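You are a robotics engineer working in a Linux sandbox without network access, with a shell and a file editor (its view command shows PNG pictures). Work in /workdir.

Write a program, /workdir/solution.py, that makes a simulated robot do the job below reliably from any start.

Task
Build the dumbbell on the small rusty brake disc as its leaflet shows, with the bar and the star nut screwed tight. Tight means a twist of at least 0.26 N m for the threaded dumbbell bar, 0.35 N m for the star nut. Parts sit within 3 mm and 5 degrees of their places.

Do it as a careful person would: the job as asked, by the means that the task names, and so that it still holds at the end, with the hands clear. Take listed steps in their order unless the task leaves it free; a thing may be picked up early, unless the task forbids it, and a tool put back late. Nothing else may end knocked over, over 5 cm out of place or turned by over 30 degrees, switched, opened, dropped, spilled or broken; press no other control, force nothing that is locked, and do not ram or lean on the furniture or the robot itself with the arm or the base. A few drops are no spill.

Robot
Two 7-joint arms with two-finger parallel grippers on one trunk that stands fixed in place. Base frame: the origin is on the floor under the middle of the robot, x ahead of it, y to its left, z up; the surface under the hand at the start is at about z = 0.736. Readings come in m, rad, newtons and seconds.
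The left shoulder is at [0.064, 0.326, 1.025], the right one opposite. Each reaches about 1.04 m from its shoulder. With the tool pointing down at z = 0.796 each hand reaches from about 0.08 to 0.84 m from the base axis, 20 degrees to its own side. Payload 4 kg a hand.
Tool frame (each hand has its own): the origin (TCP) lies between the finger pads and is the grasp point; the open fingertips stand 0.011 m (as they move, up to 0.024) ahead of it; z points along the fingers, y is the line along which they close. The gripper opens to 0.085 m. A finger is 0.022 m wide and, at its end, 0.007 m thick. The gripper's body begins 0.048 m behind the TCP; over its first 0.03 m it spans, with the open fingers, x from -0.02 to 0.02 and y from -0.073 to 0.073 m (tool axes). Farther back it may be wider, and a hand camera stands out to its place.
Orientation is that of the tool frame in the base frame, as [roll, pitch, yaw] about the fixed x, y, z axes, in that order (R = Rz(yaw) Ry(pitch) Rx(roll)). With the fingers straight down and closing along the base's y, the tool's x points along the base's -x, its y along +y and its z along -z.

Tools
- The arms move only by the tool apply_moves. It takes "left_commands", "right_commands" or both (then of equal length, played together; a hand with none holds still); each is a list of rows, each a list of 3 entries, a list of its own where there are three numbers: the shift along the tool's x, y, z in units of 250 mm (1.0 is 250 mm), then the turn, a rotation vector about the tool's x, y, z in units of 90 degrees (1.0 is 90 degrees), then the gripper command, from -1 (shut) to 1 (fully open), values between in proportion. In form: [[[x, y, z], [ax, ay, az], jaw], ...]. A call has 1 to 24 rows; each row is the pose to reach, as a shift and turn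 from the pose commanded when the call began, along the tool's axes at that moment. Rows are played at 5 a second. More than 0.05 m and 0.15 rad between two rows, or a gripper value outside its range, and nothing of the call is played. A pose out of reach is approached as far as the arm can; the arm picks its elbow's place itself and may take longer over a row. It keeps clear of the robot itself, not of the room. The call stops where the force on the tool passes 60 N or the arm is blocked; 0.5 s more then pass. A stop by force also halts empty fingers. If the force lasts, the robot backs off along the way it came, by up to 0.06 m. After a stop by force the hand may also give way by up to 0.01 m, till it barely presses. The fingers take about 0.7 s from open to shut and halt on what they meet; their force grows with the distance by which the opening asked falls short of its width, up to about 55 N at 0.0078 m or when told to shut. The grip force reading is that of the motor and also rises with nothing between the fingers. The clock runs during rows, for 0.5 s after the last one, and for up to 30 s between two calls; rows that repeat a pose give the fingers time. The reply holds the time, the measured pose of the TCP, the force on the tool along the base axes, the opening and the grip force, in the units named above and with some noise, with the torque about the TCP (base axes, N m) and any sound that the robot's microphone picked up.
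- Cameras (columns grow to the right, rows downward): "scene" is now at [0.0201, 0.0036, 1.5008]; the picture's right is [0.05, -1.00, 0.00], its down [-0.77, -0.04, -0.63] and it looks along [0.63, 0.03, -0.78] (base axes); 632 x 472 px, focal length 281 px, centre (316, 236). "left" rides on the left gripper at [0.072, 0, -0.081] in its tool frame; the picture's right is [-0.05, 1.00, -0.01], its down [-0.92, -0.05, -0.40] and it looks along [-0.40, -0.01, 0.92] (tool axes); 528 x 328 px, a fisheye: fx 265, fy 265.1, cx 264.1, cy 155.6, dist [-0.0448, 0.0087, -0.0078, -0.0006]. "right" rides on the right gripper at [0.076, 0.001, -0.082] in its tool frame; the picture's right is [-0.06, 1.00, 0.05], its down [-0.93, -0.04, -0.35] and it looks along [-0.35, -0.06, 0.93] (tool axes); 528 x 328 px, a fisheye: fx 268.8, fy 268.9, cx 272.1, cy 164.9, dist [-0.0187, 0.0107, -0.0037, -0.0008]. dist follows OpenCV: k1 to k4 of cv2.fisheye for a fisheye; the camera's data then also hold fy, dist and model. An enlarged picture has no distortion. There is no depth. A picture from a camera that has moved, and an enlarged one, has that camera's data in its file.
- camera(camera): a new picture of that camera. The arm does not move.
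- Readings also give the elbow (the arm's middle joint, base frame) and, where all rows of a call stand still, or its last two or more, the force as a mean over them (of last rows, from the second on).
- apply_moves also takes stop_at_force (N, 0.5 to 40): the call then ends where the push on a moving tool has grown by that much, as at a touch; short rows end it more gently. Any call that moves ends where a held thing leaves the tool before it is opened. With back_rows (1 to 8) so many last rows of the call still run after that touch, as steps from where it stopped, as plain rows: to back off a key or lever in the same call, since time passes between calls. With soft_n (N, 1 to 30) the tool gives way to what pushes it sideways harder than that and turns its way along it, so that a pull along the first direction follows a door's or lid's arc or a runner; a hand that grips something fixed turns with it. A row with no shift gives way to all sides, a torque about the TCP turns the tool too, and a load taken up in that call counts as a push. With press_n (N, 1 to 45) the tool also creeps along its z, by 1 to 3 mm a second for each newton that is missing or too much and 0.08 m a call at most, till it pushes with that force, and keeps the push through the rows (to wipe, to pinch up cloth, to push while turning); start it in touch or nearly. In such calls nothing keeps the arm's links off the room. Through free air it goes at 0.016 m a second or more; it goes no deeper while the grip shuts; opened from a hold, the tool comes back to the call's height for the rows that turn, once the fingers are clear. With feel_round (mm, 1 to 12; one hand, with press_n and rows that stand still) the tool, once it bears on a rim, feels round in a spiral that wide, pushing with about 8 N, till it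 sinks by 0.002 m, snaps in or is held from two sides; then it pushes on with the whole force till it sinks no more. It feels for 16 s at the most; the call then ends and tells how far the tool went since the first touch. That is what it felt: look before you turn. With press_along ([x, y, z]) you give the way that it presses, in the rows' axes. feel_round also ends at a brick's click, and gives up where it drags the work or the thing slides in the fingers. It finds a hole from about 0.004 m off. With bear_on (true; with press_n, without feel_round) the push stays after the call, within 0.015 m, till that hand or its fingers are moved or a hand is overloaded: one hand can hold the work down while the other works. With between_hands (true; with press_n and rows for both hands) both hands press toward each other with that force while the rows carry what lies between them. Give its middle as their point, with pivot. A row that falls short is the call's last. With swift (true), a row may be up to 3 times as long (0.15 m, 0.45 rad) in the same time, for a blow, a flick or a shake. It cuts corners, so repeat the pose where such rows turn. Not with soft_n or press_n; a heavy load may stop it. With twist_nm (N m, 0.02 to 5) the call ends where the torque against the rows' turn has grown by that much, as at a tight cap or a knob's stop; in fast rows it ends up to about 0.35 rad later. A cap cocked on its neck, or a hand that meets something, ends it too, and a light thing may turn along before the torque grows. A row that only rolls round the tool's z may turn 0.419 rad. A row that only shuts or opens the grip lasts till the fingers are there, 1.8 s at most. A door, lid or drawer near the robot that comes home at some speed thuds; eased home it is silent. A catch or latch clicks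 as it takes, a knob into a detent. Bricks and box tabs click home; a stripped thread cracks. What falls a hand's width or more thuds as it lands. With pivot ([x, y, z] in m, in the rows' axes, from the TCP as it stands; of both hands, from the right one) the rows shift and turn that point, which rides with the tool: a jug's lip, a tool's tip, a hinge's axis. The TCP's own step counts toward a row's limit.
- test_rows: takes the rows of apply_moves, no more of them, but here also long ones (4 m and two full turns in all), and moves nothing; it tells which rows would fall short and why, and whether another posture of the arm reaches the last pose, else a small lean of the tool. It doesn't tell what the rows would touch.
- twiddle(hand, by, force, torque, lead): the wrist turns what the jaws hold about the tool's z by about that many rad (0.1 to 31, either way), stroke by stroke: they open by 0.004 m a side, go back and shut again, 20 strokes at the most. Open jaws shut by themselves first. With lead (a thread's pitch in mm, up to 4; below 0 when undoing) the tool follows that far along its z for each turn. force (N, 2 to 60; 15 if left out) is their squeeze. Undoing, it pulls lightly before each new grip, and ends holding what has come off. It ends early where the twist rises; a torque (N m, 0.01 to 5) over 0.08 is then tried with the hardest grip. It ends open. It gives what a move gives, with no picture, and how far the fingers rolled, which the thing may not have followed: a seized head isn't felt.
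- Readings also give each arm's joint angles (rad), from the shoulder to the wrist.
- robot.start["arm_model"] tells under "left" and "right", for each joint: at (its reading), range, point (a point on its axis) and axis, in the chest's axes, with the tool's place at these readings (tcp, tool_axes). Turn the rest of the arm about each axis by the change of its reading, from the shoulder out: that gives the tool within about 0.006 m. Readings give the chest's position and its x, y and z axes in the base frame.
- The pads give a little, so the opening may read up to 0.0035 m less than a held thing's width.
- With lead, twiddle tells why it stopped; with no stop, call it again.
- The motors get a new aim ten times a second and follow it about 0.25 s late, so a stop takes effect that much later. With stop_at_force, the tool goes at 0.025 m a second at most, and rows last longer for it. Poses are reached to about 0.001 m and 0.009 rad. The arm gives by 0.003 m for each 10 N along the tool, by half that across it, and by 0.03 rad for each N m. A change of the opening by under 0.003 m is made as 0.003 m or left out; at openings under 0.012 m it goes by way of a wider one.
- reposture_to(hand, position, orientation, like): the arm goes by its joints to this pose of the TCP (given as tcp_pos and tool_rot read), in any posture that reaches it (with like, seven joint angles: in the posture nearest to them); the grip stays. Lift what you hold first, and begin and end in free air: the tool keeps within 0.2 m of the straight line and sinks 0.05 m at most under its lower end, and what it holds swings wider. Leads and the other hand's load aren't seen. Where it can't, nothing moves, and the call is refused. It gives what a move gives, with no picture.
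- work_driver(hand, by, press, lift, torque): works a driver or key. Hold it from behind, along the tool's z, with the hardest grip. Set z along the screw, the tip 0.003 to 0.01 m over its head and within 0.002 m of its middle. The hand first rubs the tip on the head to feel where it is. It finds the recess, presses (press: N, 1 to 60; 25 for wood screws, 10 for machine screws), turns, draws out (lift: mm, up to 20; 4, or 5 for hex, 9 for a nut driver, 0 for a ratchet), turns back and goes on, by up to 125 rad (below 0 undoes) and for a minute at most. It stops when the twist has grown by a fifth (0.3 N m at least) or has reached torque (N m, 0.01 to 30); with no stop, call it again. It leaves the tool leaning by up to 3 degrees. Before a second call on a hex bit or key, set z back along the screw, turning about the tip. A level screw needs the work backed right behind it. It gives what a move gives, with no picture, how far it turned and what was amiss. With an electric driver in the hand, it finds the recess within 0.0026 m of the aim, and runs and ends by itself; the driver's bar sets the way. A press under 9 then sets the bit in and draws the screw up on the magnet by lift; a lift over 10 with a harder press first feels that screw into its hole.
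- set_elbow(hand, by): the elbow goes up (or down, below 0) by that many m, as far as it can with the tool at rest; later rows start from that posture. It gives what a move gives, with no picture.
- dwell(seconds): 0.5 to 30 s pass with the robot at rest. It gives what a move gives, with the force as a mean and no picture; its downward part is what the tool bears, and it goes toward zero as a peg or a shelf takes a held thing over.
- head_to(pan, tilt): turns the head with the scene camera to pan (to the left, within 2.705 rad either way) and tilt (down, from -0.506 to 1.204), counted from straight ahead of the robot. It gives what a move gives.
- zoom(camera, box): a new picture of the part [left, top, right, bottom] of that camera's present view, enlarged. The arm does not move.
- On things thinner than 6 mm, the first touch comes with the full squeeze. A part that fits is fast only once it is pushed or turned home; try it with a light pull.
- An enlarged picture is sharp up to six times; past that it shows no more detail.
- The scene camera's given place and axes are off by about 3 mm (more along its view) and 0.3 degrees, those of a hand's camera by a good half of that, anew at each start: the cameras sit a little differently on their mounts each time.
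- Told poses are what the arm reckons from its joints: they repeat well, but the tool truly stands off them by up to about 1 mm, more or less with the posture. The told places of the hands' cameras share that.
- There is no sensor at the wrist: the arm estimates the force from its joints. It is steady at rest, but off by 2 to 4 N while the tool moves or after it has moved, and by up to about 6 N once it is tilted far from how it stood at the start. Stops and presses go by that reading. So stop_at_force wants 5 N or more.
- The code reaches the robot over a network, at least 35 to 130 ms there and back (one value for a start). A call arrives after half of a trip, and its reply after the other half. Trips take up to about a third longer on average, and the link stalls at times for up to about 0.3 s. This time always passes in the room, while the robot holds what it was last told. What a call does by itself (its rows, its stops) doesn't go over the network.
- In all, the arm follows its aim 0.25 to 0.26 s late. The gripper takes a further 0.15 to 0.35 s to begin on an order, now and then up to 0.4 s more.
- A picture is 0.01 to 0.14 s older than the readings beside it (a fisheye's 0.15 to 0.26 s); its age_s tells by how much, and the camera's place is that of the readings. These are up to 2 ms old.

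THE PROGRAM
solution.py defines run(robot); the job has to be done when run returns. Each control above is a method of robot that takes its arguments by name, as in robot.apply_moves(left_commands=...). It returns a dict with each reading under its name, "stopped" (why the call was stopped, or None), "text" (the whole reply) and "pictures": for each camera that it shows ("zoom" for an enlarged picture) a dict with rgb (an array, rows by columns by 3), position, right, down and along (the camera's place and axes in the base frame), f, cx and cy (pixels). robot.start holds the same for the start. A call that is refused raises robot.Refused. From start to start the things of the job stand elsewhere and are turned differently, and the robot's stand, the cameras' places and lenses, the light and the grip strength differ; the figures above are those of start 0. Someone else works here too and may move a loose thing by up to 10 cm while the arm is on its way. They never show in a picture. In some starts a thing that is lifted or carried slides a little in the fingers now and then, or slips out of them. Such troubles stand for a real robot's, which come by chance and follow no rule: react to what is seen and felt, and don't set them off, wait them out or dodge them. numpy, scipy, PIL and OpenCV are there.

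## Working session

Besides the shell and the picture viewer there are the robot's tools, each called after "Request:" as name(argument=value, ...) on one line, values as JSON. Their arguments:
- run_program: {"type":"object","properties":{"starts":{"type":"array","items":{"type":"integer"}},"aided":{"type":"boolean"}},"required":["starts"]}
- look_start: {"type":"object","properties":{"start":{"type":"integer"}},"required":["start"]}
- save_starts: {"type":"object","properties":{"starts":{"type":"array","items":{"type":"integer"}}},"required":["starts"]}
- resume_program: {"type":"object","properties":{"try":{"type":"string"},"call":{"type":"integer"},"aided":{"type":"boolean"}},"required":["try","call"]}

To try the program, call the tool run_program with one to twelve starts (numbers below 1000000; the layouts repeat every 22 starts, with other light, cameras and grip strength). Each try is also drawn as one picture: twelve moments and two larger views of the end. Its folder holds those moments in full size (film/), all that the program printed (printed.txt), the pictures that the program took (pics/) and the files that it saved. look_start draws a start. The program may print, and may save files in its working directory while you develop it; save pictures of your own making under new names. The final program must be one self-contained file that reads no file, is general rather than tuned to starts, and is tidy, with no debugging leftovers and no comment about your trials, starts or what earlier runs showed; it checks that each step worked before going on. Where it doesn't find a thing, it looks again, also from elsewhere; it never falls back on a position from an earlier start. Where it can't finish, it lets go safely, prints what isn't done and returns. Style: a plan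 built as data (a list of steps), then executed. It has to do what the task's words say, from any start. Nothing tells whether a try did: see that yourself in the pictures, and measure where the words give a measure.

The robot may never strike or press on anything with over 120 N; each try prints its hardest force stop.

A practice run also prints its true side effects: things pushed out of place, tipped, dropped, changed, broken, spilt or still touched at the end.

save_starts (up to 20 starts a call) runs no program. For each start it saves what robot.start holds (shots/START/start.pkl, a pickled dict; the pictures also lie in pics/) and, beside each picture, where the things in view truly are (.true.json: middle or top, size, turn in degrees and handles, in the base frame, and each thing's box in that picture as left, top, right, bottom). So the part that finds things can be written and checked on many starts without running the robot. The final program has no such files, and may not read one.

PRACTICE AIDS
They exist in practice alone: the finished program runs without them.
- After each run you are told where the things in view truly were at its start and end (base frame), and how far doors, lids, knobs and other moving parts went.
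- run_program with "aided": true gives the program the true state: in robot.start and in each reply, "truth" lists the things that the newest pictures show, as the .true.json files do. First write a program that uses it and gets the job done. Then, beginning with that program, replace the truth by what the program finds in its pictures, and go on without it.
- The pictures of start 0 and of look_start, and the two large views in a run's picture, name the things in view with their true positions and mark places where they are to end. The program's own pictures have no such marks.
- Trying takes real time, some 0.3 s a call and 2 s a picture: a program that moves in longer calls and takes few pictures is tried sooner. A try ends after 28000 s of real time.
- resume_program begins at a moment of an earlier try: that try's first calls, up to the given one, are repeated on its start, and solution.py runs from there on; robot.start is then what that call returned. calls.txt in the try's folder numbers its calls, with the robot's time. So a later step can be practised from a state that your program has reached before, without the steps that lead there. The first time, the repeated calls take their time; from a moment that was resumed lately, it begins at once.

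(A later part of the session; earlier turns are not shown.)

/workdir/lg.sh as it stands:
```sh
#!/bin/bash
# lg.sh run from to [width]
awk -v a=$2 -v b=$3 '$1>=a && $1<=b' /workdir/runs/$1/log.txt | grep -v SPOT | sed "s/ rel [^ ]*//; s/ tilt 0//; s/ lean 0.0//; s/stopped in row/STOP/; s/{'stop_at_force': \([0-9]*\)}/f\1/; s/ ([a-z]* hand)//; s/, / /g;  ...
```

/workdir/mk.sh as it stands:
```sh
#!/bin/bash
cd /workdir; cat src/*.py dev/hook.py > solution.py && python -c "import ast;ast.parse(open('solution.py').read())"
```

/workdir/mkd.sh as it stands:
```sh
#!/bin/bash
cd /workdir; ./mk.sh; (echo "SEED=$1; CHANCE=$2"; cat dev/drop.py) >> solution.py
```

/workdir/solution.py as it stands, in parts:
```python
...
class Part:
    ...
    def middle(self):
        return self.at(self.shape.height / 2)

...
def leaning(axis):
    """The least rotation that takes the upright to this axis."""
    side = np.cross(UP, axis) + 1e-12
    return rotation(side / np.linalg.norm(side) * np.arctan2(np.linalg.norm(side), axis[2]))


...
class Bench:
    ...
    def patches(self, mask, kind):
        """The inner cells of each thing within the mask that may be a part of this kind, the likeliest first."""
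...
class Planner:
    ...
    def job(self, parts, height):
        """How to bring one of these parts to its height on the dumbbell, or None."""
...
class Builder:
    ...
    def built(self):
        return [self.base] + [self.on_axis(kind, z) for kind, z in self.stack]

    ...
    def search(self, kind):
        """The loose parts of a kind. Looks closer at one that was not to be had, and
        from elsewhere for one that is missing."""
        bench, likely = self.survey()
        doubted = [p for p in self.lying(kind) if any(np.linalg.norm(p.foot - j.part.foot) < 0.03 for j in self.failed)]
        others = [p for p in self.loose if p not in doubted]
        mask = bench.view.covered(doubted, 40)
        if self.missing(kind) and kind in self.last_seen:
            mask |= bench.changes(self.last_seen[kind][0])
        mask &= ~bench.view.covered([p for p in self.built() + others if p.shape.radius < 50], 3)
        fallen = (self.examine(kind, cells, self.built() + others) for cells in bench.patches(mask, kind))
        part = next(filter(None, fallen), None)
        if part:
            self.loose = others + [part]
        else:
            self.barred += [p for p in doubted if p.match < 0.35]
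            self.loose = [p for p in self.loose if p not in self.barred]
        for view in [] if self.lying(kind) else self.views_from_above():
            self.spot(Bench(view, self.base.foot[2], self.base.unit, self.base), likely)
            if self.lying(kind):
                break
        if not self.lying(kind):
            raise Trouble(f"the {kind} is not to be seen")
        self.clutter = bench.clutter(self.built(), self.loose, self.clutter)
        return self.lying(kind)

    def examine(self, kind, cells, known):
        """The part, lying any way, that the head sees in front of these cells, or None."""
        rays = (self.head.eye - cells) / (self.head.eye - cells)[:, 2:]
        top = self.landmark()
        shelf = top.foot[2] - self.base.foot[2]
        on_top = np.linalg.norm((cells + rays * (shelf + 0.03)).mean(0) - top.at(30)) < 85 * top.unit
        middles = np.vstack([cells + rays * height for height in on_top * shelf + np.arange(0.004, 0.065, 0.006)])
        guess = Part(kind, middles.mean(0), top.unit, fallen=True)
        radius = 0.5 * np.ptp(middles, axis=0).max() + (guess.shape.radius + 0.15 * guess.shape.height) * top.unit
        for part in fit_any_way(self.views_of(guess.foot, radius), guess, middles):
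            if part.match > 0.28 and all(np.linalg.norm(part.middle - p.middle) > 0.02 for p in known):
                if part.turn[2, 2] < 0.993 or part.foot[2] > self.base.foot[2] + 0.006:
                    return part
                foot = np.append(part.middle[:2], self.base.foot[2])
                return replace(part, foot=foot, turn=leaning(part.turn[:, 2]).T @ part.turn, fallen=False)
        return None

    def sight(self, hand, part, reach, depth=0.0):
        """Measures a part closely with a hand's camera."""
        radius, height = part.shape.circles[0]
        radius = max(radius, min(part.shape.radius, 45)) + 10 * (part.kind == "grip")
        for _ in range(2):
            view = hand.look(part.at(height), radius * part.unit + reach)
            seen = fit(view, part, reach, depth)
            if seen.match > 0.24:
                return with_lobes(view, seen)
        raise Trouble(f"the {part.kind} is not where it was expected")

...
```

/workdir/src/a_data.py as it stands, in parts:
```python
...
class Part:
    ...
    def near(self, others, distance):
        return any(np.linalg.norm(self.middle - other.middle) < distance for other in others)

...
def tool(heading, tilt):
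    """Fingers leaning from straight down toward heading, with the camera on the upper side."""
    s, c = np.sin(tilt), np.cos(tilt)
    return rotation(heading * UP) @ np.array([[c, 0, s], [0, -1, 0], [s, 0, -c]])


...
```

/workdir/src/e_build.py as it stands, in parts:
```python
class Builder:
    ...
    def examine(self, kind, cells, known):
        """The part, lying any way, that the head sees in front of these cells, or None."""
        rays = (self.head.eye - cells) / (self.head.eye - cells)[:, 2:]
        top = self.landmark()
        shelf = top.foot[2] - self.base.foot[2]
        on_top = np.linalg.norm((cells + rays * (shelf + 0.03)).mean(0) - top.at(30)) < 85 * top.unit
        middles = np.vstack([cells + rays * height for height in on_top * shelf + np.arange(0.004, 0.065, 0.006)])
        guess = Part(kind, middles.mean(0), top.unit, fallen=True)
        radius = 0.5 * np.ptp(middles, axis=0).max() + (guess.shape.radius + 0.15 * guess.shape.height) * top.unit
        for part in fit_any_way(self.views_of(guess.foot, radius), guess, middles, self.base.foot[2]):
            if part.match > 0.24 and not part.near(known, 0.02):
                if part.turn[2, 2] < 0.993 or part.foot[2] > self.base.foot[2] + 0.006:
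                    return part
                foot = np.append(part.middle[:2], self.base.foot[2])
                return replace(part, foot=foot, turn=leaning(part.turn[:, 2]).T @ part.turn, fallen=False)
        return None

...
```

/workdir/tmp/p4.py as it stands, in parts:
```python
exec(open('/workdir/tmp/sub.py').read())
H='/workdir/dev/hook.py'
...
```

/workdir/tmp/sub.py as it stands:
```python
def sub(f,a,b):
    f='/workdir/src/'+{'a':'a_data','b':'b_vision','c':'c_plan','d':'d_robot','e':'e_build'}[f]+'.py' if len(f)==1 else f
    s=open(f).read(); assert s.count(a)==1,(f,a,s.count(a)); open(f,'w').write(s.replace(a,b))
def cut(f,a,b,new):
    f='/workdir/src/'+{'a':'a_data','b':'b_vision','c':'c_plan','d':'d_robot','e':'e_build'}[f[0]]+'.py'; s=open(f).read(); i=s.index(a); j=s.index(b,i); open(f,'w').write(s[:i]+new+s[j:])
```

```bash
cd /workdir && grep "^SEED" solution.py; cat > tmp/ed.py <<'EOF'
exec(open('/workdir/tmp/sub.py').read())
sub('e','''        fallen = (self.examine(kind, cells, self.built() + others) for cells in bench.patches(mask, kind))
        part = next(filter(None, fallen), None)
        if part:
''','''        poses = [p for cells in bench.patches(mask, kind) for p in self.examine(kind, cells)
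                 if p.match > 0.23 and not p.near(self.built() + others, 0.02)]
        if poses:
            part = max(poses, key=lambda p: p.match - 0.06 * sum(p.near([job.part], 0.008) for job in self.failed))
''')
cut('e','    def examine(self','        rays =','''    def examine(self, kind, cells):
        """The likeliest poses of a part, lying any way, that the head sees in front of these cells."""
''')
cut('e','            if part.match > 0.24 and not part.near(known','    def sight(self','''            if part.turn[2, 2] > 0.993 and part.foot[2] < self.base.foot[2] + 0.006:
                foot = np.append(part.middle[:2], self.base.foot[2])
                part = replace(part, foot=foot, turn=leaning(part.turn[:, 2]).T @ part.turn, fallen=False)
            yield part

''')
EOF
python tmp/ed.py; ./mkd.sh 1 "{'bar':.3,'sprocket':.6,'guard':.6,'grip':.8,'washer':.6,'star nut':.6}"; tail -n +1 solution.py | grep "^SEED"
```

```text
SEED=1; CHANCE={'bar':.3,'sprocket':.6,'guard':.6,'grip':.8,'washer':.6,'star nut':.6}
SEED=1; CHANCE={'bar':.3,'sprocket':.6,'guard':.6,'grip':.8,'washer':.6,'star nut':.6}
```

Request:
run_program(starts=[2,7,22,26,31,45,47,50,52,55], aided=true)

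```text
start 2: the program ran to its end; ended at 1821 s after 835 calls; force stops 0; side effects: none; picture: runs/022_start2/film.png
truly, at the start (base frame, m): rusty dumbbell disc middle [0.51, 0.062, 0.756], turned -90.0 degrees; timing sprocket middle [0.478, -0.074, 0.753], turned -89.0 degrees; hand guard middle [0.69, -0.075, 0.747], turned -93.0 degrees; dumbbell grip middle [0.587, -0.115, 0.795], turned -98.0 degrees; hand guard middle [0.686, -0.226, 0.747], turned -84.0 degrees; timing sprocket middle [0.363, -0.063, 0.753], turned -100.0 degrees; grey dumbbell disc middle [0.454, 0.302, 0.767], turned -118.0 degrees; thick brass washer middle [0.59, -0.192, 0.745], turned -96.0 degrees; threaded dumbbell bar middle [0.666, 0.23, 0.894], turned 51.0 degrees; star nut middle [0.609, 0.377, 0.751], turned -98.0 degrees; bar block middle [0.666, 0.23, 0.756], turned -126.0 degrees
truly, at the end (base frame, m): rusty dumbbell disc middle [0.512, 0.063, 0.756], turned -91.0 degrees; timing sprocket middle [0.513, 0.064, 0.777], turned -101.0 degrees; hand guard middle [0.512, 0.064, 0.917], turned -48.0 degrees; dumbbell grip middle [0.512, 0.063, 0.856], turned -51.0 degrees; hand guard middle [0.512, 0.064, 0.796], turned -30.0 degrees; timing sprocket middle [0.513, 0.063, 0.936], turned -98.0 degrees; grey dumbbell disc middle [0.512, 0.063, 0.965], turned -133.0 degrees; thick brass washer middle [0.512, 0.063, 0.995], turned 158.0 degrees; threaded dumbbell bar middle [0.512, 0.063, 0.882], turned 174.0 degrees; star nut middle [0.512, 0.063, 1.01], turned 65.0 degrees; white spacer middle [0.444, 0.495, 0.745], turned -119.0 degrees; long steel sleeve middle [0.577, 0.489, 0.76], turned -41.0 degrees; red insulator middle [0.62, -0.58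, 0.761], turned -123.0 degrees
fit bar: dropped on purpose
fit guard: the left hand did not get there (stopped in row 5 (left hand): the held thing left the tool; the commanded pose is now the measured one)
fit guard: the right hand did not get there (stopped in row 6 (right hand): the held thing left the tool; the commanded pose is now the measured one)
fit guard: the right hand did not get there (stopped in row 4 (right hand): the held thing left the tool; the commanded pose is now the measured one)
fit guard: the right hand did not get there (stopped in row 8 (right hand): the held thing left the tool; the commanded pose is now the measured one)
fit grip: the right hand did not get there (stopped in row 6 (right hand): the held thing left the tool; the commanded pose is now the measured one)
fit guard: the right hand did not get there (stopped in row 5 (right hand): the held thing left the tool; the commanded pose is now the measured one)
fit sprocket: the right hand did not get there (stopped in row 7 (right hand): the held thing left the tool; the commanded pose is now the measured one)
fit washer: the right hand did not get there (stopped in row 5 (right hand): the held thing left the tool; the commanded pose is now the measured one)
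fit star nut: the left hand did not get there (stopped in row 6 (left hand): the held thing left the tool; the commanded pose is now the measured one)
The dumbbell is built, with the bar and the star nut tight.

start 7: the program ran to its end; ended at 904 s after 404 calls; force stops 0; side effects: db gear1 on the floor; picture: runs/022_start7/film.png
truly, at the start (base frame, m): rusty dumbbell disc middle [0.593, -0.045, 0.762], turned -79.0 degrees; timing sprocket middle [0.438, -0.025, 0.759], turned -87.0 degrees; hand guard middle [0.583, -0.222, 0.753], turned -100.0 degrees; dumbbell grip middle [0.486, -0.138, 0.797], turned -110.0 degrees; hand guard middle [0.688, -0.296, 0.753], turned -73.0 degrees; timing sprocket middle [0.469, -0.23, 0.759], turned -125.0 degrees; grey dumbbell disc middle [0.524, 0.163, 0.771], turned -116.0 degrees; thick brass washer middle [0.486, -0.343, 0.752], turned -96.0 degrees; threaded dumbbell bar middle [0.679, 0.179, 0.888], turned -69.0 degrees; star nut middle [0.773, 0.271, 0.757], turned -66.0 degrees; bar block middle [0.679, 0.179, 0.762], turned -103.0 degrees; white spacer middle [0.507, 0.441, 0.751], turned -106.0 degrees; black pulley wheel middle [0.625, 0.443, 0.757], turned -147.0 degrees; long steel sleeve middle [0.754, 0.393, 0.767], turned -66.0 degrees
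truly, at the end (base frame, m): rusty dumbbell disc middle [0.593, -0.043, 0.762], turned -86.0 degrees; timing sprocket middle [0.438, -0.025, 0.759], turned -87.0 degrees; hand guard middle [0.583, -0.222, 0.753], turned -100.0 degrees; dumbbell grip middle [0.413, -0.087, 0.762], turned 80.0 degrees; hand guard middle [0.688, -0.296, 0.753], turned -73.0 degrees; timing sprocket middle [-0.876, -0.288, 0.019], turned 116.0 degrees; grey dumbbell disc middle [0.524, 0.163, 0.771], turned -116.0 degrees; thick brass washer middle [0.525, -0.394, 0.752], turned -115.0 degrees; threaded dumbbell bar middle [0.593, -0.043, 0.877], turned -111.0 degrees; star nut middle [0.773, 0.271, 0.757], turned -66.0 degrees; white spacer middle [0.507, 0.441, 0.751], turned -106.0 degrees; white spacer middle [0.55, 0.542, 0.751], turned -123.0 degrees; black pulley wheel middle [0.625, 0.443, 0.757], turned -147.0 degrees
fit bar: dropped on purpose
fit sprocket: the right hand did not get there (it fell short)
fit sprocket: the fingers did not close on the sprocket
fit sprocket: no hand can take the sprocket without touching something else
fit sprocket: no hand can take the sprocket without touching something else
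fit sprocket: no hand can take the sprocket without touching something else
fit sprocket: no hand can take the sprocket without touching something else
fit sprocket: no hand can take the sprocket without touching something else
fit sprocket: no hand can take the sprocket without touching something else
Not done: fit sprocket, fit guard, fit grip, fit guard, fit sprocket, fit grey disc, fit washer, fit star nut, screw star nut

start 22: the program ran to its end; ended at 1565 s after 726 calls; force stops 0; side effects: none; picture: runs/022_start22/film.png
truly, at the start (base frame, m): rusty dumbbell disc middle [0.542, 0.055, 0.752], turned -78.0 degrees; timing sprocket middle [0.454, -0.088, 0.748], turned -90.0 degrees; hand guard middle [0.608, -0.125, 0.742], turned -83.0 degrees; dumbbell grip middle [0.743, 0.052, 0.791], turned -135.0 degrees; hand guard middle [0.455, -0.279, 0.742], turned -58.0 degrees; timing sprocket middle [0.425, -0.199, 0.748], turned -64.0 degrees; grey dumbbell disc middle [0.48, 0.278, 0.762], turned -119.0 degrees; thick brass washer middle [0.705, -0.238, 0.741], turned -68.0 degrees; threaded dumbbell bar middle [0.706, 0.248, 0.891], turned 31.0 degrees; star nut middle [0.735, 0.349, 0.746], turned -105.0 degrees
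truly, at the end (base frame, m): rusty dumbbell disc middle [0.544, 0.056, 0.752], turned -81.0 degrees; timing sprocket middle [0.544, 0.056, 0.773], turned -75.0 degrees; hand guard middle [0.544, 0.057, 0.914], turned -121.0 degrees; dumbbell grip middle [0.544, 0.056, 0.853], turned -145.0 degrees; hand guard middle [0.544, 0.057, 0.792], turned 8.0 degrees; timing sprocket middle [0.544, 0.057, 0.933], turned 159.0 degrees; grey dumbbell disc middle [0.543, 0.056, 0.962], turned -133.0 degrees; thick brass washer middle [0.544, 0.056, 0.993], turned -108.0 degrees; threaded dumbbell bar middle [0.544, 0.056, 0.879], turned 153.0 degrees; star nut middle [0.544, 0.056, 1.009], turned 139.0 degrees; white spacer middle [0.455, 0.492, 0.74], turned -69.0 degrees; black heat shield middle [0.637, -0.548, 0.756], turned -85.0 degrees; white spacer middle [0.442, 0.57, 0.74], turned -110.0 degrees
fit bar: dropped on purpose
fit sprocket: dropped on purpose
fit guard: dropped on purpose
fit sprocket: the right hand did not get there (stopped in row 6 (right hand): the held thing left the tool; the commanded pose is now the measured one)
fit star nut: the left hand did not get there (stopped in row 5 (left hand): the held thing left the tool; the commanded pose is now the measured one)
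The dumbbell is built, with the bar and the star nut tight.

start 26: the program ran to its end; ended at 1104 s after 579 calls; force stops 0; side effects: none; picture: runs/022_start26/film.png
truly, at the start (base frame, m): rusty dumbbell disc middle [0.566, 0.038, 0.756], turned -62.0 degrees; timing sprocket middle [0.545, -0.123, 0.753], turned -73.0 degrees; hand guard middle [0.738, -0.121, 0.748], turned -98.0 degrees; dumbbell grip middle [0.684, -0.092, 0.791], turned -81.0 degrees; hand guard middle [0.754, -0.234, 0.748], turned -78.0 degrees; timing sprocket middle [0.532, -0.212, 0.753], turned -92.0 degrees; grey dumbbell disc middle [0.533, 0.218, 0.765], turned -87.0 degrees; thick brass washer middle [0.444, -0.197, 0.746], turned -95.0 degrees; threaded dumbbell bar middle [0.767, 0.059, 0.88], turned -72.0 degrees; star nut middle [0.582, 0.378, 0.751], turned -87.0 degrees
truly, at the end (base frame, m): rusty dumbbell disc middle [0.571, 0.049, 0.756], turned -62.0 degrees; timing sprocket middle [0.572, 0.049, 0.918], turned -70.0 degrees; hand guard middle [0.572, 0.049, 0.901], turned -74.0 degrees; dumbbell grip middle [0.571, 0.049, 0.847], turned -68.0 degrees; hand guard middle [0.572, 0.049, 0.792], turned 0.0 degrees; timing sprocket middle [0.571, 0.049, 0.775], turned -110.0 degrees; grey dumbbell disc middle [0.571, 0.049, 0.944], turned -96.0 degrees; thick brass washer middle [0.571, 0.049, 0.972], turned 113.0 degrees; threaded dumbbell bar middle [0.571, 0.049, 0.87], turned 7.0 degrees; star nut middle [0.571, 0.049, 0.986], turned -168.0 degrees; white spacer middle [0.426, 0.527, 0.746], turned -138.0 degrees; black pulley wheel middle [0.499, 0.533, 0.751], turned -47.0 degrees
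fit sprocket: dropped on purpose
fit guard: dropped on purpose
fit washer: dropped on purpose
The dumbbell is built, with the bar and the star nut tight.

start 31: the program ran to its end; ended at 1367 s after 697 calls; force stops 0; side effects: none; picture: runs/022_start31/film.png
truly, at the start (base frame, m): rusty dumbbell disc middle [0.587, -0.012, 0.745], turned -76.0 degrees; timing sprocket middle [0.469, -0.151, 0.743], turned -104.0 degrees; hand guard middle [0.78, -0.219, 0.737], turned -59.0 degrees; dumbbell grip middle [0.71, -0.178, 0.782], turned -80.0 degrees; hand guard middle [0.646, -0.268, 0.737], turned -58.0 degrees; timing sprocket middle [0.557, -0.173, 0.743], turned -96.0 degrees; grey dumbbell disc middle [0.468, 0.179, 0.755], turned -71.0 degrees; thick brass washer middle [0.698, -0.385, 0.735], turned -53.0 degrees; threaded dumbbell bar middle [0.76, -0.019, 0.873], turned 151.0 degrees; star nut middle [0.659, 0.249, 0.741], turned -70.0 degrees; white spacer middle [0.464, 0.356, 0.736], turned -93.0 degrees
truly, at the end (base frame, m): rusty dumbbell disc middle [0.596, -0.011, 0.745], turned -85.0 degrees; timing sprocket middle [0.595, -0.01, 0.765], turned -112.0 degrees; hand guard middle [0.596, -0.011, 0.895], turned -32.0 degrees; dumbbell grip middle [0.595, -0.01, 0.839], turned -69.0 degrees; hand guard middle [0.596, -0.011, 0.782], turned -37.0 degrees; timing sprocket middle [0.596, -0.01, 0.912], turned -78.0 degrees; grey dumbbell disc middle [0.595, -0.011, 0.939], turned -78.0 degrees; thick brass washer middle [0.595, -0.011, 0.968], turned 92.0 degrees; threaded dumbbell bar middle [0.596, -0.011, 0.863], turned -81.0 degrees; star nut middle [0.596, -0.011, 0.982], turned -180.0 degrees; long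 steel sleeve middle [0.61, 0.397, 0.751], turned -45.0 degrees; black pulley wheel middle [0.535, 0.415, 0.74], turned -50.0 degrees; white spacer middle [0.464, 0.356, 0.736], turned -93.0 degrees; white spacer middle [0.432, 0.441, 0.736], turned -41.0 degrees; yellow cheek plate middle [0.603, 0.563, 0.748], turned -70.0 degrees
fit sprocket: dropped on purpose
fit guard: dropped on purpose
fit grip: dropped on purpose
fit washer: dropped on purpose
The dumbbell is built, with the bar and the star nut tight.

start 45: the program ran to its end; ended at 1150 s after 577 calls; force stops 0; side effects: none; picture: runs/022_start45/film.png
truly, at the start (base frame, m): rusty dumbbell disc middle [0.568, 0.025, 0.756], turned -92.0 degrees; timing sprocket middle [0.4, -0.057, 0.753], turned -143.0 degrees; hand guard middle [0.713, -0.19, 0.748], turned -93.0 degrees; dumbbell grip middle [0.609, -0.109, 0.791], turned -116.0 degrees; hand guard middle [0.621, -0.262, 0.748], turned -75.0 degrees; timing sprocket middle [0.488, -0.235, 0.753], turned -104.0 degrees; grey dumbbell disc middle [0.534, 0.241, 0.766], turned -96.0 degrees; thick brass washer middle [0.511, -0.332, 0.747], turned -57.0 degrees; threaded dumbbell bar middle [0.722, 0.135, 0.879], turned -159.0 degrees; star nut middle [0.753, 0.275, 0.752], turned -91.0 degrees; white spacer middle [0.504, 0.449, 0.747], turned -81.0 degrees; bar block middle [0.722, 0.135, 0.756], turned -122.0 degrees; black pulley wheel middle [0.589, 0.48, 0.752], turned -107.0 degrees; long steel sleeve middle [0.687, 0.465, 0.761], turned -120.0 degrees; white spacer middle [0.543, 0.545, 0.747], turned -61.0 degrees
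truly, at the end (base frame, m): rusty dumbbell disc middle [0.577, 0.022, 0.756], turned -99.0 degrees; timing sprocket middle [0.577, 0.023, 0.775], turned 136.0 degrees; hand guard middle [0.578, 0.022, 0.9], turned -70.0 degrees; dumbbell grip middle [0.578, 0.023, 0.846], turned -105.0 degrees; hand guard middle [0.577, 0.023, 0.791], turned -65.0 degrees; timing sprocket middle [0.578, 0.022, 0.916], turned -102.0 degrees; grey dumbbell disc middle [0.577, 0.022, 0.942], turned -106.0 degrees; thick brass washer middle [0.577, 0.022, 0.969], turned -109.0 degrees; threaded dumbbell bar middle [0.577, 0.022, 0.869], turned -36.0 degrees; star nut middle [0.577, 0.022, 0.983], turned 9.0 degrees; white spacer middle [0.504, 0.449, 0.747], turned -81.0 degrees; black pulley wheel middle [0.589, 0.48, 0.752], turned -107.0 degrees
fit sprocket: dropped on purpose
fit grip: dropped on purpose
fit washer: dropped on purpose
fit star nut: dropped on purpose
The dumbbell is built, with the bar and the star nut tight.

start 47: the program ran to its end; ended at 1543 s after 730 calls; force stops 0; side effects: none; picture: runs/022_start47/film.png
truly, at the start (base frame, m): rusty dumbbell disc middle [0.564, 0.028, 0.755], turned -95.0 degrees; timing sprocket middle [0.514, -0.124, 0.752], turned -71.0 degrees; hand guard middle [0.712, -0.137, 0.746], turned -92.0 degrees; dumbbell grip middle [0.72, -0.022, 0.796], turned -46.0 degrees; hand guard middle [0.702, -0.284, 0.746], turned -101.0 degrees; timing sprocket middle [0.431, -0.108, 0.752], turned -65.0 degrees; grey dumbbell disc middle [0.503, 0.265, 0.766], turned -92.0 degrees; thick brass washer middle [0.485, -0.224, 0.744], turned -117.0 degrees; threaded dumbbell bar middle [0.718, 0.127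, 0.898], turned 50.0 degrees; star nut middle [0.711, 0.315, 0.75], turned -89.0 degrees; bar block middle [0.718, 0.127, 0.755], turned -73.0 degrees
truly, at the end (base frame, m): rusty dumbbell disc middle [0.493, 0.067, 0.755], turned -95.0 degrees; timing sprocket middle [0.492, 0.068, 0.777], turned -111.0 degrees; hand guard middle [0.493, 0.068, 0.796], turned -57.0 degrees; dumbbell grip middle [0.492, 0.067, 0.86], turned -156.0 degrees; hand guard middle [0.492, 0.067, 0.923], turned 2.0 degrees; timing sprocket middle [0.492, 0.067, 0.942], turned -62.0 degrees; grey dumbbell disc middle [0.492, 0.067, 0.972], turned -97.0 degrees; thick brass washer middle [0.493, 0.067, 1.004], turned -106.0 degrees; threaded dumbbell bar middle [0.493, 0.067, 0.887], turned -9.0 degrees; star nut middle [0.493, 0.067, 1.02], turned -96.0 degrees; white spacer middle [0.524, 0.478, 0.744], turned -108.0 degrees; white spacer middle [0.498, 0.519, 0.744], turned -77.0 degrees; black heat shield middle [0.572, -0.59, 0.76], turned -90.0 degrees; white gas diffuser middle [0.621, -0.59, 0.762], turned -90.0 degrees
find rusty disc: the steadying hand missed the rusty disc's rim
fit grip: dropped on purpose
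fit guard: the left hand did not get there (stopped in row 6 (left hand): the held thing left the tool; the commanded pose is now the measured one)
fit star nut: dropped on purpose
The dumbbell is built, with the bar and the star nut tight.

start 50: the program ran to its end; ended at 1199 s after 597 calls; force stops 0; side effects: none; picture: runs/022_start50/film.png
truly, at the start (base frame, m): rusty dumbbell disc middle [0.513, 0.021, 0.759], turned -78.0 degrees; timing sprocket middle [0.486, -0.143, 0.756], turned -91.0 degrees; hand guard middle [0.704, -0.177, 0.75], turned -127.0 degrees; dumbbell grip middle [0.602, -0.114, 0.797], turned -130.0 degrees; hand guard middle [0.573, -0.269, 0.75], turned -110.0 degrees; timing sprocket middle [0.439, -0.233, 0.756], turned -83.0 degrees; grey dumbbell disc middle [0.503, 0.252, 0.769], turned -77.0 degrees; thick brass washer middle [0.393, -0.178, 0.748], turned -88.0 degrees; threaded dumbbell bar middle [0.73, 0.053, 0.892], turned 61.0 degrees; star nut middle [0.719, 0.209, 0.754], turned -79.0 degrees
truly, at the end (base frame, m): rusty dumbbell disc middle [0.514, 0.022, 0.759], turned -79.0 degrees; timing sprocket middle [0.514, 0.023, 0.779], turned -76.0 degrees; hand guard middle [0.514, 0.023, 0.915], turned -102.0 degrees; dumbbell grip middle [0.514, 0.023, 0.856], turned 156.0 degrees; hand guard middle [0.514, 0.023, 0.797], turned -55.0 degrees; timing sprocket middle [0.514, 0.022, 0.933], turned -99.0 degrees; grey dumbbell disc middle [0.514, 0.022, 0.962], turned -91.0 degrees; thick brass washer middle [0.514, 0.022, 0.991], turned -87.0 degrees; threaded dumbbell bar middle [0.514, 0.022, 0.881], turned 90.0 degrees; star nut middle [0.514, 0.022, 1.006], turned -121.0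 degrees; white spacer middle [0.488, 0.472, 0.748], turned -66.0 degrees; black heat shield middle [0.56, -0.584, 0.764], turned -101.0 degrees; white gas diffuser middle [0.606, -0.595, 0.766], turned -100.0 degrees; white spacer middle [0.519, 0.548, 0.748], turned -141.0 degrees
fit sprocket: dropped on purpose
fit grip: dropped on purpose
fit grip: it found no way there; nothing moved
The dumbbell is built, with the bar and the star nut tight.

start 52: the program ran to its end; ended at 1448 s after 706 calls; force stops 0; side effects: none; picture: runs/022_start52/film.png
truly, at the start (base frame, m): rusty dumbbell disc middle [0.505, 0.002, 0.754], turned -103.0 degrees; timing sprocket middle [0.499, -0.172, 0.751], turned -98.0 degrees; hand guard middle [0.673, -0.213, 0.745], turned -83.0 degrees; dumbbell grip middle [0.671, -0.094, 0.789], turned -79.0 degrees; hand guard middle [0.576, -0.272, 0.745], turned -102.0 degrees; timing sprocket middle [0.432, -0.223, 0.751], turned -114.0 degrees; grey dumbbell disc middle [0.528, 0.183, 0.763], turned -90.0 degrees; thick brass washer middle [0.543, -0.333, 0.744], turned -73.0 degrees; threaded dumbbell bar middle [0.705, 0.115, 0.88], turned 37.0 degrees; star nut middle [0.758, 0.286, 0.749], turned -140.0 degrees; bar block middle [0.705, 0.115, 0.754], turned -110.0 degrees; long steel sleeve middle [0.606, 0.402, 0.758], turned -138.0 degrees
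truly, at the end (base frame, m): rusty dumbbell disc middle [0.507, 0.003, 0.754], turned -105.0 degrees; timing sprocket middle [0.507, 0.004, 0.773], turned -84.0 degrees; hand guard middle [0.508, 0.003, 0.901], turned -59.0 degrees; dumbbell grip middle [0.507, 0.004, 0.845], turned -71.0 degrees; hand guard middle [0.507, 0.004, 0.79], turned -77.0 degrees; timing sprocket middle [0.508, 0.004, 0.918], turned -111.0 degrees; grey dumbbell disc middle [0.507, 0.004, 0.945], turned -100.0 degrees; thick brass washer middle [0.507, 0.003, 0.973], turned -27.0 degrees; threaded dumbbell bar middle [0.507, 0.003, 0.869], turned -140.0 degrees; star nut middle [0.507, 0.003, 0.987], turned 108.0 degrees; white spacer middle [0.494, 0.439, 0.744], turned -140.0 degrees; long steel sleeve middle [0.606, 0.402, 0.758], turned -138.0 degrees; white spacer middle [0.531, 0.53, 0.744], turned -85.0 degrees
fit bar: dropped on purpose
fit sprocket: dropped on purpose
fit grip: dropped on purpose
fit washer: dropped on purpose
fit star nut: dropped on purpose
The dumbbell is built, with the bar and the star nut tight.

start 55: the program ran to its end; ended at 1448 s after 666 calls; force stops 0; side effects: none; picture: runs/022_start55/film.png
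truly, at the start (base frame, m): rusty dumbbell disc middle [0.558, 0.021, 0.75], turned -89.0 degrees; timing sprocket middle [0.526, -0.142, 0.747], turned -90.0 degrees; hand guard middle [0.636, -0.17, 0.74], turned -117.0 degrees; dumbbell grip middle [0.727, -0.001, 0.789], turned -84.0 degrees; hand guard middle [0.725, -0.274, 0.74], turned -90.0 degrees; timing sprocket middle [0.425, -0.136, 0.747], turned -98.0 degrees; grey dumbbell disc middle [0.542, 0.23, 0.76], turned -76.0 degrees; thick brass washer middle [0.553, -0.304, 0.739], turned -68.0 degrees; threaded dumbbell bar middle [0.755, 0.107, 0.89], turned -24.0 degrees; star nut middle [0.766, 0.339, 0.744], turned -96.0 degrees; bar block middle [0.755, 0.107, 0.75], turned -126.0 degrees
truly, at the end (base frame, m): rusty dumbbell disc middle [0.561, 0.025, 0.75], turned -90.0 degrees; timing sprocket middle [0.561, 0.024, 0.933], turned -81.0 degrees; hand guard middle [0.562, 0.024, 0.914], turned -81.0 degrees; dumbbell grip middle [0.562, 0.024, 0.852], turned -103.0 degrees; hand guard middle [0.562, 0.024, 0.79], turned -32.0 degrees; timing sprocket middle [0.561, 0.025, 0.771], turned -94.0 degrees; grey dumbbell disc middle [0.561, 0.024, 0.963], turned -91.0 degrees; thick brass washer middle [0.561, 0.025, 0.994], turned -92.0 degrees; threaded dumbbell bar middle [0.561, 0.025, 0.879], turned 113.0 degrees; star nut middle [0.561, 0.025, 1.009], turned 37.0 degrees; white spacer middle [0.53, 0.468, 0.738], turned -100.0 degrees; black heat shield middle [0.563, -0.584, 0.755], turned -91.0 degrees; white gas diffuser middle [0.612, -0.585, 0.758], turned -91.0 degrees
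fit guard: the right hand did not get there (stopped in row 8 (right hand): the held thing left the tool; the commanded pose is now the measured one)
fit grip: dropped on purpose
fit guard: the right hand did not get there (stopped in row 4 (right hand): the held thing left the tool; the commanded pose is now the measured one)
fit washer: dropped on purpose
The dumbbell is built, with the bar and the star nut tight.
```

```bash
cd /workdir && cp -r src bak/src022; grep -n "PRINT\|JUMP\|JOB\|SETUP\|NUDGE\|ANY" runs/022_start7/log.txt | cut -c1-210 | head -24
```

```text
28:32 PRINT todo ['bar', 'sprocket', 'guard', 'grip', 'washer', 'star nut']
31:34 JOB 0.2s bar left [680.6, 179.8, 763.6] heading -0.87 1.2 slanted to [592.9, -39.2]
47:49 PRINT DROP bar [85.8, 224.2, 53.9]
65:66 PRINT fit bar: dropped on purpose
75:78 ANY 308s bar 2508 [680.3, 181.7, 881.9] tilt 0 [0.45, 0.12, 0.12] ('err', [1.3, -0.3, -6.1], 0)
76:78 JOB 0.4s bar left [680.9, 181.7, 758.2] heading -0.21 1.2 upright to [595.2, -39.1]
181:177 JOB 0.3s sprocket right [469.4, -230.2, 747.5] heading 1.05 0.98 slanted to [593.5, -52.0]
200:197 JUMP dumbbell grip [[0.486, -0.138, 0.797]] -> [0.472, -0.152, 0.797] tilt 0 hand 0.23
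202:198 JUMP dumbbell grip [[0.472, -0.152, 0.797]] -> [0.41, -0.101, 0.763] tilt 90 hand 0.28
203:198 JUMP timing sprocket [[0.438, -0.025, 0.759], [0.508, -0.136, 1.016]] -> [0.383, -0.436, 0.778] tilt 99 hand 0.40
204:198 JUMP thick brass washer [[0.486, -0.343, 0.752]] -> [0.525, -0.394, 0.752] tilt 0 hand 0.37
206:199 JUMP dumbbell grip [[0.41, -0.101, 0.763]] -> [0.413, -0.087, 0.762] tilt 90 hand 0.36
207:199 JUMP timing sprocket [[0.438, -0.025, 0.759], [0.383, -0.436, 0.778]] -> [-0.475, -0.497, 0.037] tilt 90 hand 1.54
209:200 JUMP timing sprocket [[0.438, -0.025, 0.759], [-0.475, -0.497, 0.037]] -> [-0.876, -0.288, 0.019] tilt 0 hand 1.80
214:203 PRINT fit sprocket: the right hand did not get there (it fell short)
225:216 ANY 10s sprocket 2255 [529.7, -51.3, 785.6] tilt 82 [0.3, 0.28, 0.23] ('err', [91.7, -26.3, 26.6], 0)
232:224 ANY 4s sprocket 286 [375.9, -79.2, 785.8] tilt 73 [0.21, 0.15, 0.11] ('err', [-62.1, -54.2, 26.8], 0)
233:224 SETUP 1.9s sprocket left [518.7, -51.7, 784.0] heading -3.10 -1.55 upright to [461.1, -188.1]
253:244 PRINT fit sprocket: the fingers did not close on the sprocket
262:255 ANY 6s sprocket 847 [528.9, -48.4, 773.2] tilt 78 [0.27, 0.26, 0.24] ('err', [90.9, -23.4, 14.2], 0)
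269:263 ANY 5s sprocket 649 [605.4, 2.7, 795.5] tilt 90 [0.25, 0.23, 0.2] ('err', [167.4, 27.7, 36.5], 0)
277:272 ANY 4s sprocket 275 [375.6, -79.0, 784.8] tilt 73 [0.21, 0.18, 0.14] ('err', [-62.4, -54.0, 25.8], 0)
278:272 SETUP 2.7s none
281:274 PRINT fit sprocket: no hand can take the sprocket without touching something else
```

```bash
cd /workdir && Q=1 ./lg.sh 022_start7 177 203 170; grep -E "^ *(19[4-9])" runs/022_start7/calls.txt | cut -c1-900
```

```text
177 FIT survey head rim m 0.61 moved [-2.8 0.2 0.0] err [1.2 0.0 0.5] yaw -86.0
177 JOB 0.3s sprocket right [469.4 -230.2 747.5] heading 1.05 0.98 slanted to [593.5 -52.0]
179 mv r 390.0 2 [0.5302 -0.39 1.1493] 0.803 F [-1.5 2.1 -2.2] Mz -0.25 w 0.077 0.0 q [-0.7 0.2 -0.0 1.7 2.1 -1.3 -1.3] 
180 FIT from_head head rim m 0.60 moved [-0.9 0.1 0.0] err [0.3 0.1 0.5] yaw -86.0
181 mv r 393.2 8 [0.5892 -0.1067 1.0826] 1.632 F [-2.9 -0.4 -1.5] Mz -0.18 w 0.077 0.1 q [-0.2 0.7 -0.3 1.3 2.3 -1.4 -1.3] 
182 mv r 395.4 4 [0.5966 -0.0702 1.0529] 1.758 F [-1.1 0.1 -1.6] Mz 0.14 w 0.077 0.2 q [-0.1 0.8 -0.3 1.2 2.4 -1.4 -1.3] 
183 FIT sight hand bar tip m 0.45 moved [-1.3 0.2 -0.0] err [-0.1 0.2 0.2] yaw -111.0
184 mv r 397.8 8 [0.4389 -0.2193 1.0131] 1.044 F [-2.5 -1.3 -0.3] Mz -0.34 w 0.077 0.0 q [-0.6 0.2 -0.2 2.3 1.9 -1.0 -0.8] 
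185 mv r 399.3 4 [0.4402 -0.2204 0.8586] 1.045 F [-1.1 1.4 -2.5] Mz -0.04 w 0.077 0.0 q [-0.6 0.7 -0.3 2.4 1.5 -0.8 0.0] 
186 mv r 400.7 4 [0.4662 -0.2362 0.8204] 1.051 F [-2.3 1.4 -1.8] Mz -0.31 w 0.077 0.1 q [-0.6 0.9 -0.2 2.3 1.5 -0.8 0.0] 
187 FIT sight hand sprocket m 0.38 moved [-0.5 0.6 0.0] err [-0.1 0.4 0.5] yaw -125.0
188 mv r 402.2 3 [0.466 -0.2361 0.8205] 1.042 F [-1.8 1.2 -2.4] Mz -0.25 w 0.077 0.1 q [-0.6 0.9 -0.2 2.3 1.5 -0.8 0.1] 
189 mv r 404.8 2 f10 [0.4653 -0.2352 0.7696] 1.045 F [-1.1 -0.3 -3.2] Mz 0.07 w 0.077 0.0 q [-0.6 1.0 -0.2 2.3 1.4 -0.8 0.2] 
190 mv r 406.6 2 [0.4654 -0.2352 0.7701] 1.052 F [-0.2 -0.2 -1.3] Mz 0.21 w 0.0585 67.1 q [-0.6 1.0 -0.2 2.3 1.4 -0.8 0.2] 
191 mv r 408.8 8 [0.4399 -0.2193 0.9556] 1.05 F [-1.3 1.8 -5.8] Mz -0.41 w 0.0585 67.6 q [-0.7 0.4 -0.3 2.4 1.8 -0.9 -0.5] 
192 mv r 410.8 6 [0.4921 -0.1638 1.0524] 1.278 F [-0.9 0.6 -4.9] Mz -0.09 w 0.0585 67.6 q [-0.5 0.3 -0.4 2.0 2.1 -1.0 -1.1] 
193 mv r 412.3 4 [0.5288 -0.1232 1.0526] 1.452 F [-2.1 1.7 -4.4] Mz -0.17 w 0.0585 67.5 q [-0.4 0.5 -0.4 1.7 2.2 -1.1 -1.1] 
194 mv r 414.1 6 [0.5307 -0.1226 0.8794] 1.459 F [-0.3 0.5 -3.3] Mz 0.16 w 0.0585 67.7 q [-0.4 0.8 -0.4 1.9 2.1 -0.8 -0.7] 
195 mv r 415.5 4 [0.5329 -0.1159 0.8474] 1.409 F [6.1 5.6 48.7] Mz 0.03 w 0.0585 68.6 q [-0.4 0.9 -0.4 1.8 2.1 -0.8 -0.7] 
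196 mv r 416.7 3 [0.5329 -0.1159 0.8474] 1.409 F [6.0 6.1 48.7] Mz -0.17 w 0.0585 67.9 q [-0.4 0.9 -0.4 1.8 2.1 -0.8 -0.7] 
197 JUMP dumbbell grip [[0.486 -0.138 0.797]] -> [0.472 -0.152 0.797] hand 0.23
197 mv r 418.9 8 [0.5061 -0.142 1.0267] 1.457 F [-1.3 0.7 -3.8] Mz 0.03 w 0.0585 68.0 q [-0.5 0.5 -0.4 1.9 2.1 -1.0 -1.0] 
198 JUMP dumbbell grip [[0.472 -0.152 0.797]] -> [0.41 -0.101 0.763] tilt 90 hand 0.28
198 JUMP timing sprocket [[0.438 -0.025 0.759] [0.508 -0.136 1.016]] -> [0.383 -0.436 0.778] tilt 99 hand 0.40
198 JUMP thick brass washer [[0.486 -0.343 0.752]] -> [0.525 -0.394 0.752] hand 0.37
198 mv r 420.3 2 [0.5054 -0.142 1.0261] 1.457 F [-1.2 1.3 -0.7] Mz 0.03 w 0.077 0.1 q [-0.5 0.5 -0.4 1.9 2.1 -1.0 -1.0] ['heard: thud']
199 JUMP dumbbell grip [[0.41 -0.101 0.763]] -> [0.413 -0.087 0.762] tilt 90 hand 0.36
199 JUMP timing sprocket [[0.438 -0.025 0.759] [0.383 -0.436 0.778]] -> [-0.475 -0.497 0.037] tilt 90 hand 1.54
199 mv r 422.5 8 [0.592 -0.0972 1.0792] 1.665 F [-0.2 0.5 -1.4] Mz 0.19 w 0.077 0.1 q [-0.2 0.7 -0.4 1.2 2.4 -1.4 -1.3] ['heard: thud thud']
200 JUMP timing sprocket [[0.438 -0.025 0.759] [-0.475 -0.497 0.037]] -> [-0.876 -0.288 0.019] hand 1.80
200 mv r 425.6 8 [0.5463 -0.3104 1.1299] 1.026 F [-1.7 0.0 -1.5] Mz -0.23 w 0.077 0.0 q [-0.7 0.3 -0.2 1.7 2.2 -1.3 -1.3] 
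201 mv r 427.2 5 [0.5299 -0.3897 1.1494] 0.81 F [-2.0 -0.7 -2.5] Mz 0.03 w 0.077 0.0 q [-0.8 0.2 -0.1 1.7 2.1 -1.3 -1.3] 
203 FIT survey head rim m 0.58 moved [1.4 3.3 0.0] err [0.6 0.4 0.5] yaw -86.0
203 PRINT fit sprocket: the right hand did not get there (it fell short)
194 414.1 s apply_moves
195 415.5 s apply_moves
196 416.7 s apply_moves
197 418.9 s apply_moves
198 420.3 s apply_moves
199 422.5 s apply_moves
```

```bash
cd /workdir && cat > sm.sh <<'EOF'
#!/bin/bash
# sm.sh runprefix : one-line summaries
for r in /workdir/runs/$1*; do echo "== ${r##*/} nut:$(grep 'FIT sight hand star' $r/log.txt | tail -1 | sed 's/.*tilt/tilt/') $(grep TIGHTEN $r/log.txt | grep -v 'twist 0.00' | awk '{printf "T%s ", $9}') g$(grep TIGHTEN $r/log.txt | tail -1 | awk '{print $NF}')"
grep "ANY\|SETUP\|NUDGE\|PRINT f\|PRINT s" $r/log.txt | sed -E "s/ANY ([0-9]+s) ([a-z ]+) [0-9]+ \[[^]]*\] tilt ([0-9]+) \[([0-9.]+)[^]]*\] \('err', \[([^]]*)\], ([0-9]+)\)/A \2 \3\/\6 m\4 e(\5)/; s/SETUP [0-9.]+s ([a-z ]+) \[.*heading [-0-9.]+ ([-0-9.]+) ([a-z]).*/S \2\3/; s/PRINT (.*): the .* hand did not get there \(stopped.*left the tool.*/SLIP \1/; s/PRINT //; s/, / /g; s/: dropped on purpose/!/; s/fit //; s/\.[0-9]([ )])/\1/g" | cut -c1-90 | tr '\n' '|'; echo; done
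EOF
chmod +x sm.sh; ./sm.sh 022 | grep -v "^$" | cut -c1-900
```

```text
== 022_start2 nut:tilt 0 yaw 65.0 T0.60 T0.63  g46.8
65 bar!|77 A bar 97/95 m0.33 e(-2 0 4)|84 A bar 102/95 m0.19 e(14 183 33)|91 A bar 87/95 m0.12 e(-99 167 19)|91 NUDGE 0.2s left upright [740 222 802.3] [731 173 802.3]|112 A bar 94/95 m0.38 e(-1 -0 -0)|119 A bar 68/95 m0.23 e(12 226 44)|126 A bar 88/95 m0.16 e(-88 189 3)|267 SLIP guard|279 A guard 3/0 m0.52 e(-0 -0 -1)|302 SLIP guard|314 A guard 3/180 m0.56 e(-1 -0 -3)|337 SLIP guard|348 A guard 2/0 m0.61 e(0 0 0)|370 SLIP guard|381 A guard 2/0 m0.59 e(0 0 -0)|436 SLIP grip|448 A grip 0/0 m0.72 e(-0 -0 0)|501 SLIP guard|514 A guard 2/180 m0.58 e(-0 0 -0)|564 SLIP sprocket|576 A sprocket 6/0 m0.47 e(1 -2 -3)|657 SLIP washer|667 A washer 2/180 m0.51 e(0 0 1)|715 SLIP star nut|725 A star nut 1/0 m0 e(-1 0 -1)|
== 022_start22 nut:tilt 0 yaw 138.0 T0.68 T0.59  g81.3
66 bar!|77 A bar 0/0 m0.53 e(-0 -0 -0)|84 A bar 95/0 m0 e(99 27 -112)|91 A bar 101/0 m0.25 e(100 -16 -101)|195 sprocket!|207 A sprocket 4/0 m0 e(0 0 0)|266 guard!|279 A guard 9/8 m0.63 e(0 0 0)|279 S 0.3s|312 A guard 6/0 m0.34 e(0 -0 -1)|427 SLIP sprocket|438 A sprocket 89/90 m0.36 e(-0 -1 2)|438 S 1.55u|466 A sprocket 2/180 m0.39 e(-0 0 -0)|475 A sprocket 91/0 m0.22 e(-37 24 -9)|585 SLIP star nut|594 A star nut 176/180 m0.55 e(-0 0 -1)|594 S -0.7u|626 A star nut 2/0 m0.54 e(-1 0 -1)|
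== 022_start26 nut:tilt 0 yaw -168.0 T0.51 T0.58  g48.1
141 sprocket!|153 A sprocket 40/41 m0.41 e(-0 1 -3)|153 S -0.3u|181 A sprocket 3/0 m0.56 e(0 1 -0)|190 A sprocket 85/0 m0 e(87 95 46)|252 guard!|264 A guard 1/0 m0 e(-0 0 -1)|436 washer!|448 A washer 3/180 m0.57 e(-0 0 -0)|
== 022_start31 nut:tilt 0 yaw -180.0 T0.37 T0.73 T0.20 T0.52  g41.2
184 sprocket!|196 A sprocket 3/0 m0.48 e(-1 0 -1)|206 A sprocket 89/0 m0.26 e(105 50 -19)|206 S 0.6u|234 A sprocket 2/0 m0.51 e(-1 1 -1)|243 A sprocket 84/0 m0 e(95 67 17)|252 A sprocket 34/0 m0.19 e(72 205 21)|312 guard!|324 A guard 1/0 m0.59 e(-1 0 -1)|324 S 0.3u|352 A guard 1/0 m0 e(-2 0 0)|407 grip!|419 A grip 0/0 m0.72 e(-2 -0 -1)|557 washer!|567 A washer 4/0 m0.56 e(27 -129 -290)|
== 022_start45 nut:tilt 0 yaw 9.0 T0.62 T0.62  g89.7
150 sprocket!|162 A sprocket 3/180 m0.47 e(-1 -2 2)|250 grip!|262 A grip 0/0 m0.72 e(-0 -1 -0)|405 washer!|416 A washer 3/0 m0.51 e(72 -65 -274)|471 star nut!|
== 022_start47 nut:tilt 0 yaw -96.0 T0.70 T0.65  g54.9
29 find rusty disc: the steadying hand missed the rusty disc's rim|239 grip!|251 A grip 85/90 m0.59 e(1 1 1)|262 A grip 85/90 m0.29 e(83 -56 -0)|262 S -0.85u|297 A grip 0/180 m0.74 e(1 -0 0)|306 A grip 83/180 m0.29 e(182 -12 -39)|312 A grip 60/180 m0.13 e(-425 576 -10)|368 SLIP guard|379 A guard 2/0 m0.54 e(1 -1 -1)|379 S 0u|408 A guard 7/0 m0.53 e(1 -1 -2)|555 star nut!|566 A star nut 149/32 m0.53 e(-0 -0 -1)|566 S -0.7u|595 A star nut 178/180 m0.54 e(0 -0 -1)|595 S -0.7u|625 A star nut 1/0 m0.55 e(-0 -1 -2)|
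== 022_start50 nut:tilt 0 yaw -121.0 T0.59 T0.14 T0.61  g58.3
144 sprocket!|157 A sprocket 1/0 m0.49 e(1 0 -2)|157 S 0u|187 A sprocket 1/0 m0 e(-0 1 -2)|275 grip!|278 grip: it found no way there; nothing moved|290 A grip 90/90 m0.76 e(0 1 -0)|290 S 0.98u|322 A grip 0/179 m0.74 e(-0 0 -0)|331 A grip 92/179 m0.18 e(24 140 -40)|
== 022_start52 nut:tilt 0 yaw 108.0 T0.54 T0.52  g90.0
67 bar!|78 A bar 95/95 m0.32 e(1 1 3)|86 A bar 91/95 m0.21 e(104 -116 4)|214 sprocket!|226 A sprocket 6/0 m0 e(-0 2 -2)|226 S 0u|254 A sprocket 3/0 m0.46 e(1 1 -1)|264 A sprocket 88/0 m0.22 e(98 173 59)|351 grip!|363 A grip 0/0 m0.72 e(0 0 -1)|502 washer!|513 A washer 4/180 m0.42 e(0 1 -1)|568 star nut!|577 A star nut 177/180 m0.55 e(-0 -0 -0)|577 S -0.7u|608 A star nut 3/0 m0.58 e(-0 -1 -1)|
== 022_start55 nut:tilt 0 yaw 37.0 T0.60 T0.65  g90.1
174 SLIP guard|186 A guard 3/0 m0.52 e(-1 -1 -2)|244 grip!|256 A grip 88/90 m0.73 e(-0 1 -3)|264 A grip 58/90 m0.16 e(-265 -32 13)|264 S -0.85u|298 A grip 0/180 m0.74 e(-1 -1 -2)|306 A grip 28/180 m0.17 e(-119 156 12)|315 A grip 54/180 m0.12 e(-104 16 -10)|369 SLIP guard|380 A guard 3/0 m0.58 e(-1 -1 -1)|494 washer!|505 A washer 2/0 m0.59 e(-0 -1 -2)|505 S 0u|531 A washer 1/0 m0.57 e(-1 -1 -3)|
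== 022_start7 nut: T0.54  g69.7
66 bar!|78 A bar 0/0 m0.45 e(1 -0 -6)|203 sprocket: the right hand did not get there (it fell short)|216 A sprocket 82/0 m0 e(91 -26 26)|224 A sprocket 73/0 m0.21 e(-62 -54 26)|224 S -1.55u|244 sprocket: the fingers did not close on the sprocket|255 A sprocket 78/0 m0.27 e(90 -23 14)|263 A sprocket 90/0 m0.25 e(167 27 36)|272 A sprocket 73/0 m0.21 e(-62 -54 25)|272 SETUP 2.7s none|274 sprocket: no hand can take the sprocket without touching something else|285 A sprocket 75/0 m0.29 e(94 -32 10)|293 A sprocket 73/0 m0 e(-61 -54 24)|293 SETUP 2.2s none|295 sprocket: no hand can take the sprocket without touching something else|306 A sprocket 76/0 m0.27 e(92 -30 14)|315 A sprocket 88/0 m0.25 e(216 -1 10)|323 A sprocket 73/0 m0.21 e(-62 -53 25)|323 SETUP 2.3s none|325 sprocket: no hand can take the sprocket without touching something else|336 A sprocket 76/0 m0.28 e(91 -29 17)|344 A sprocket 
```

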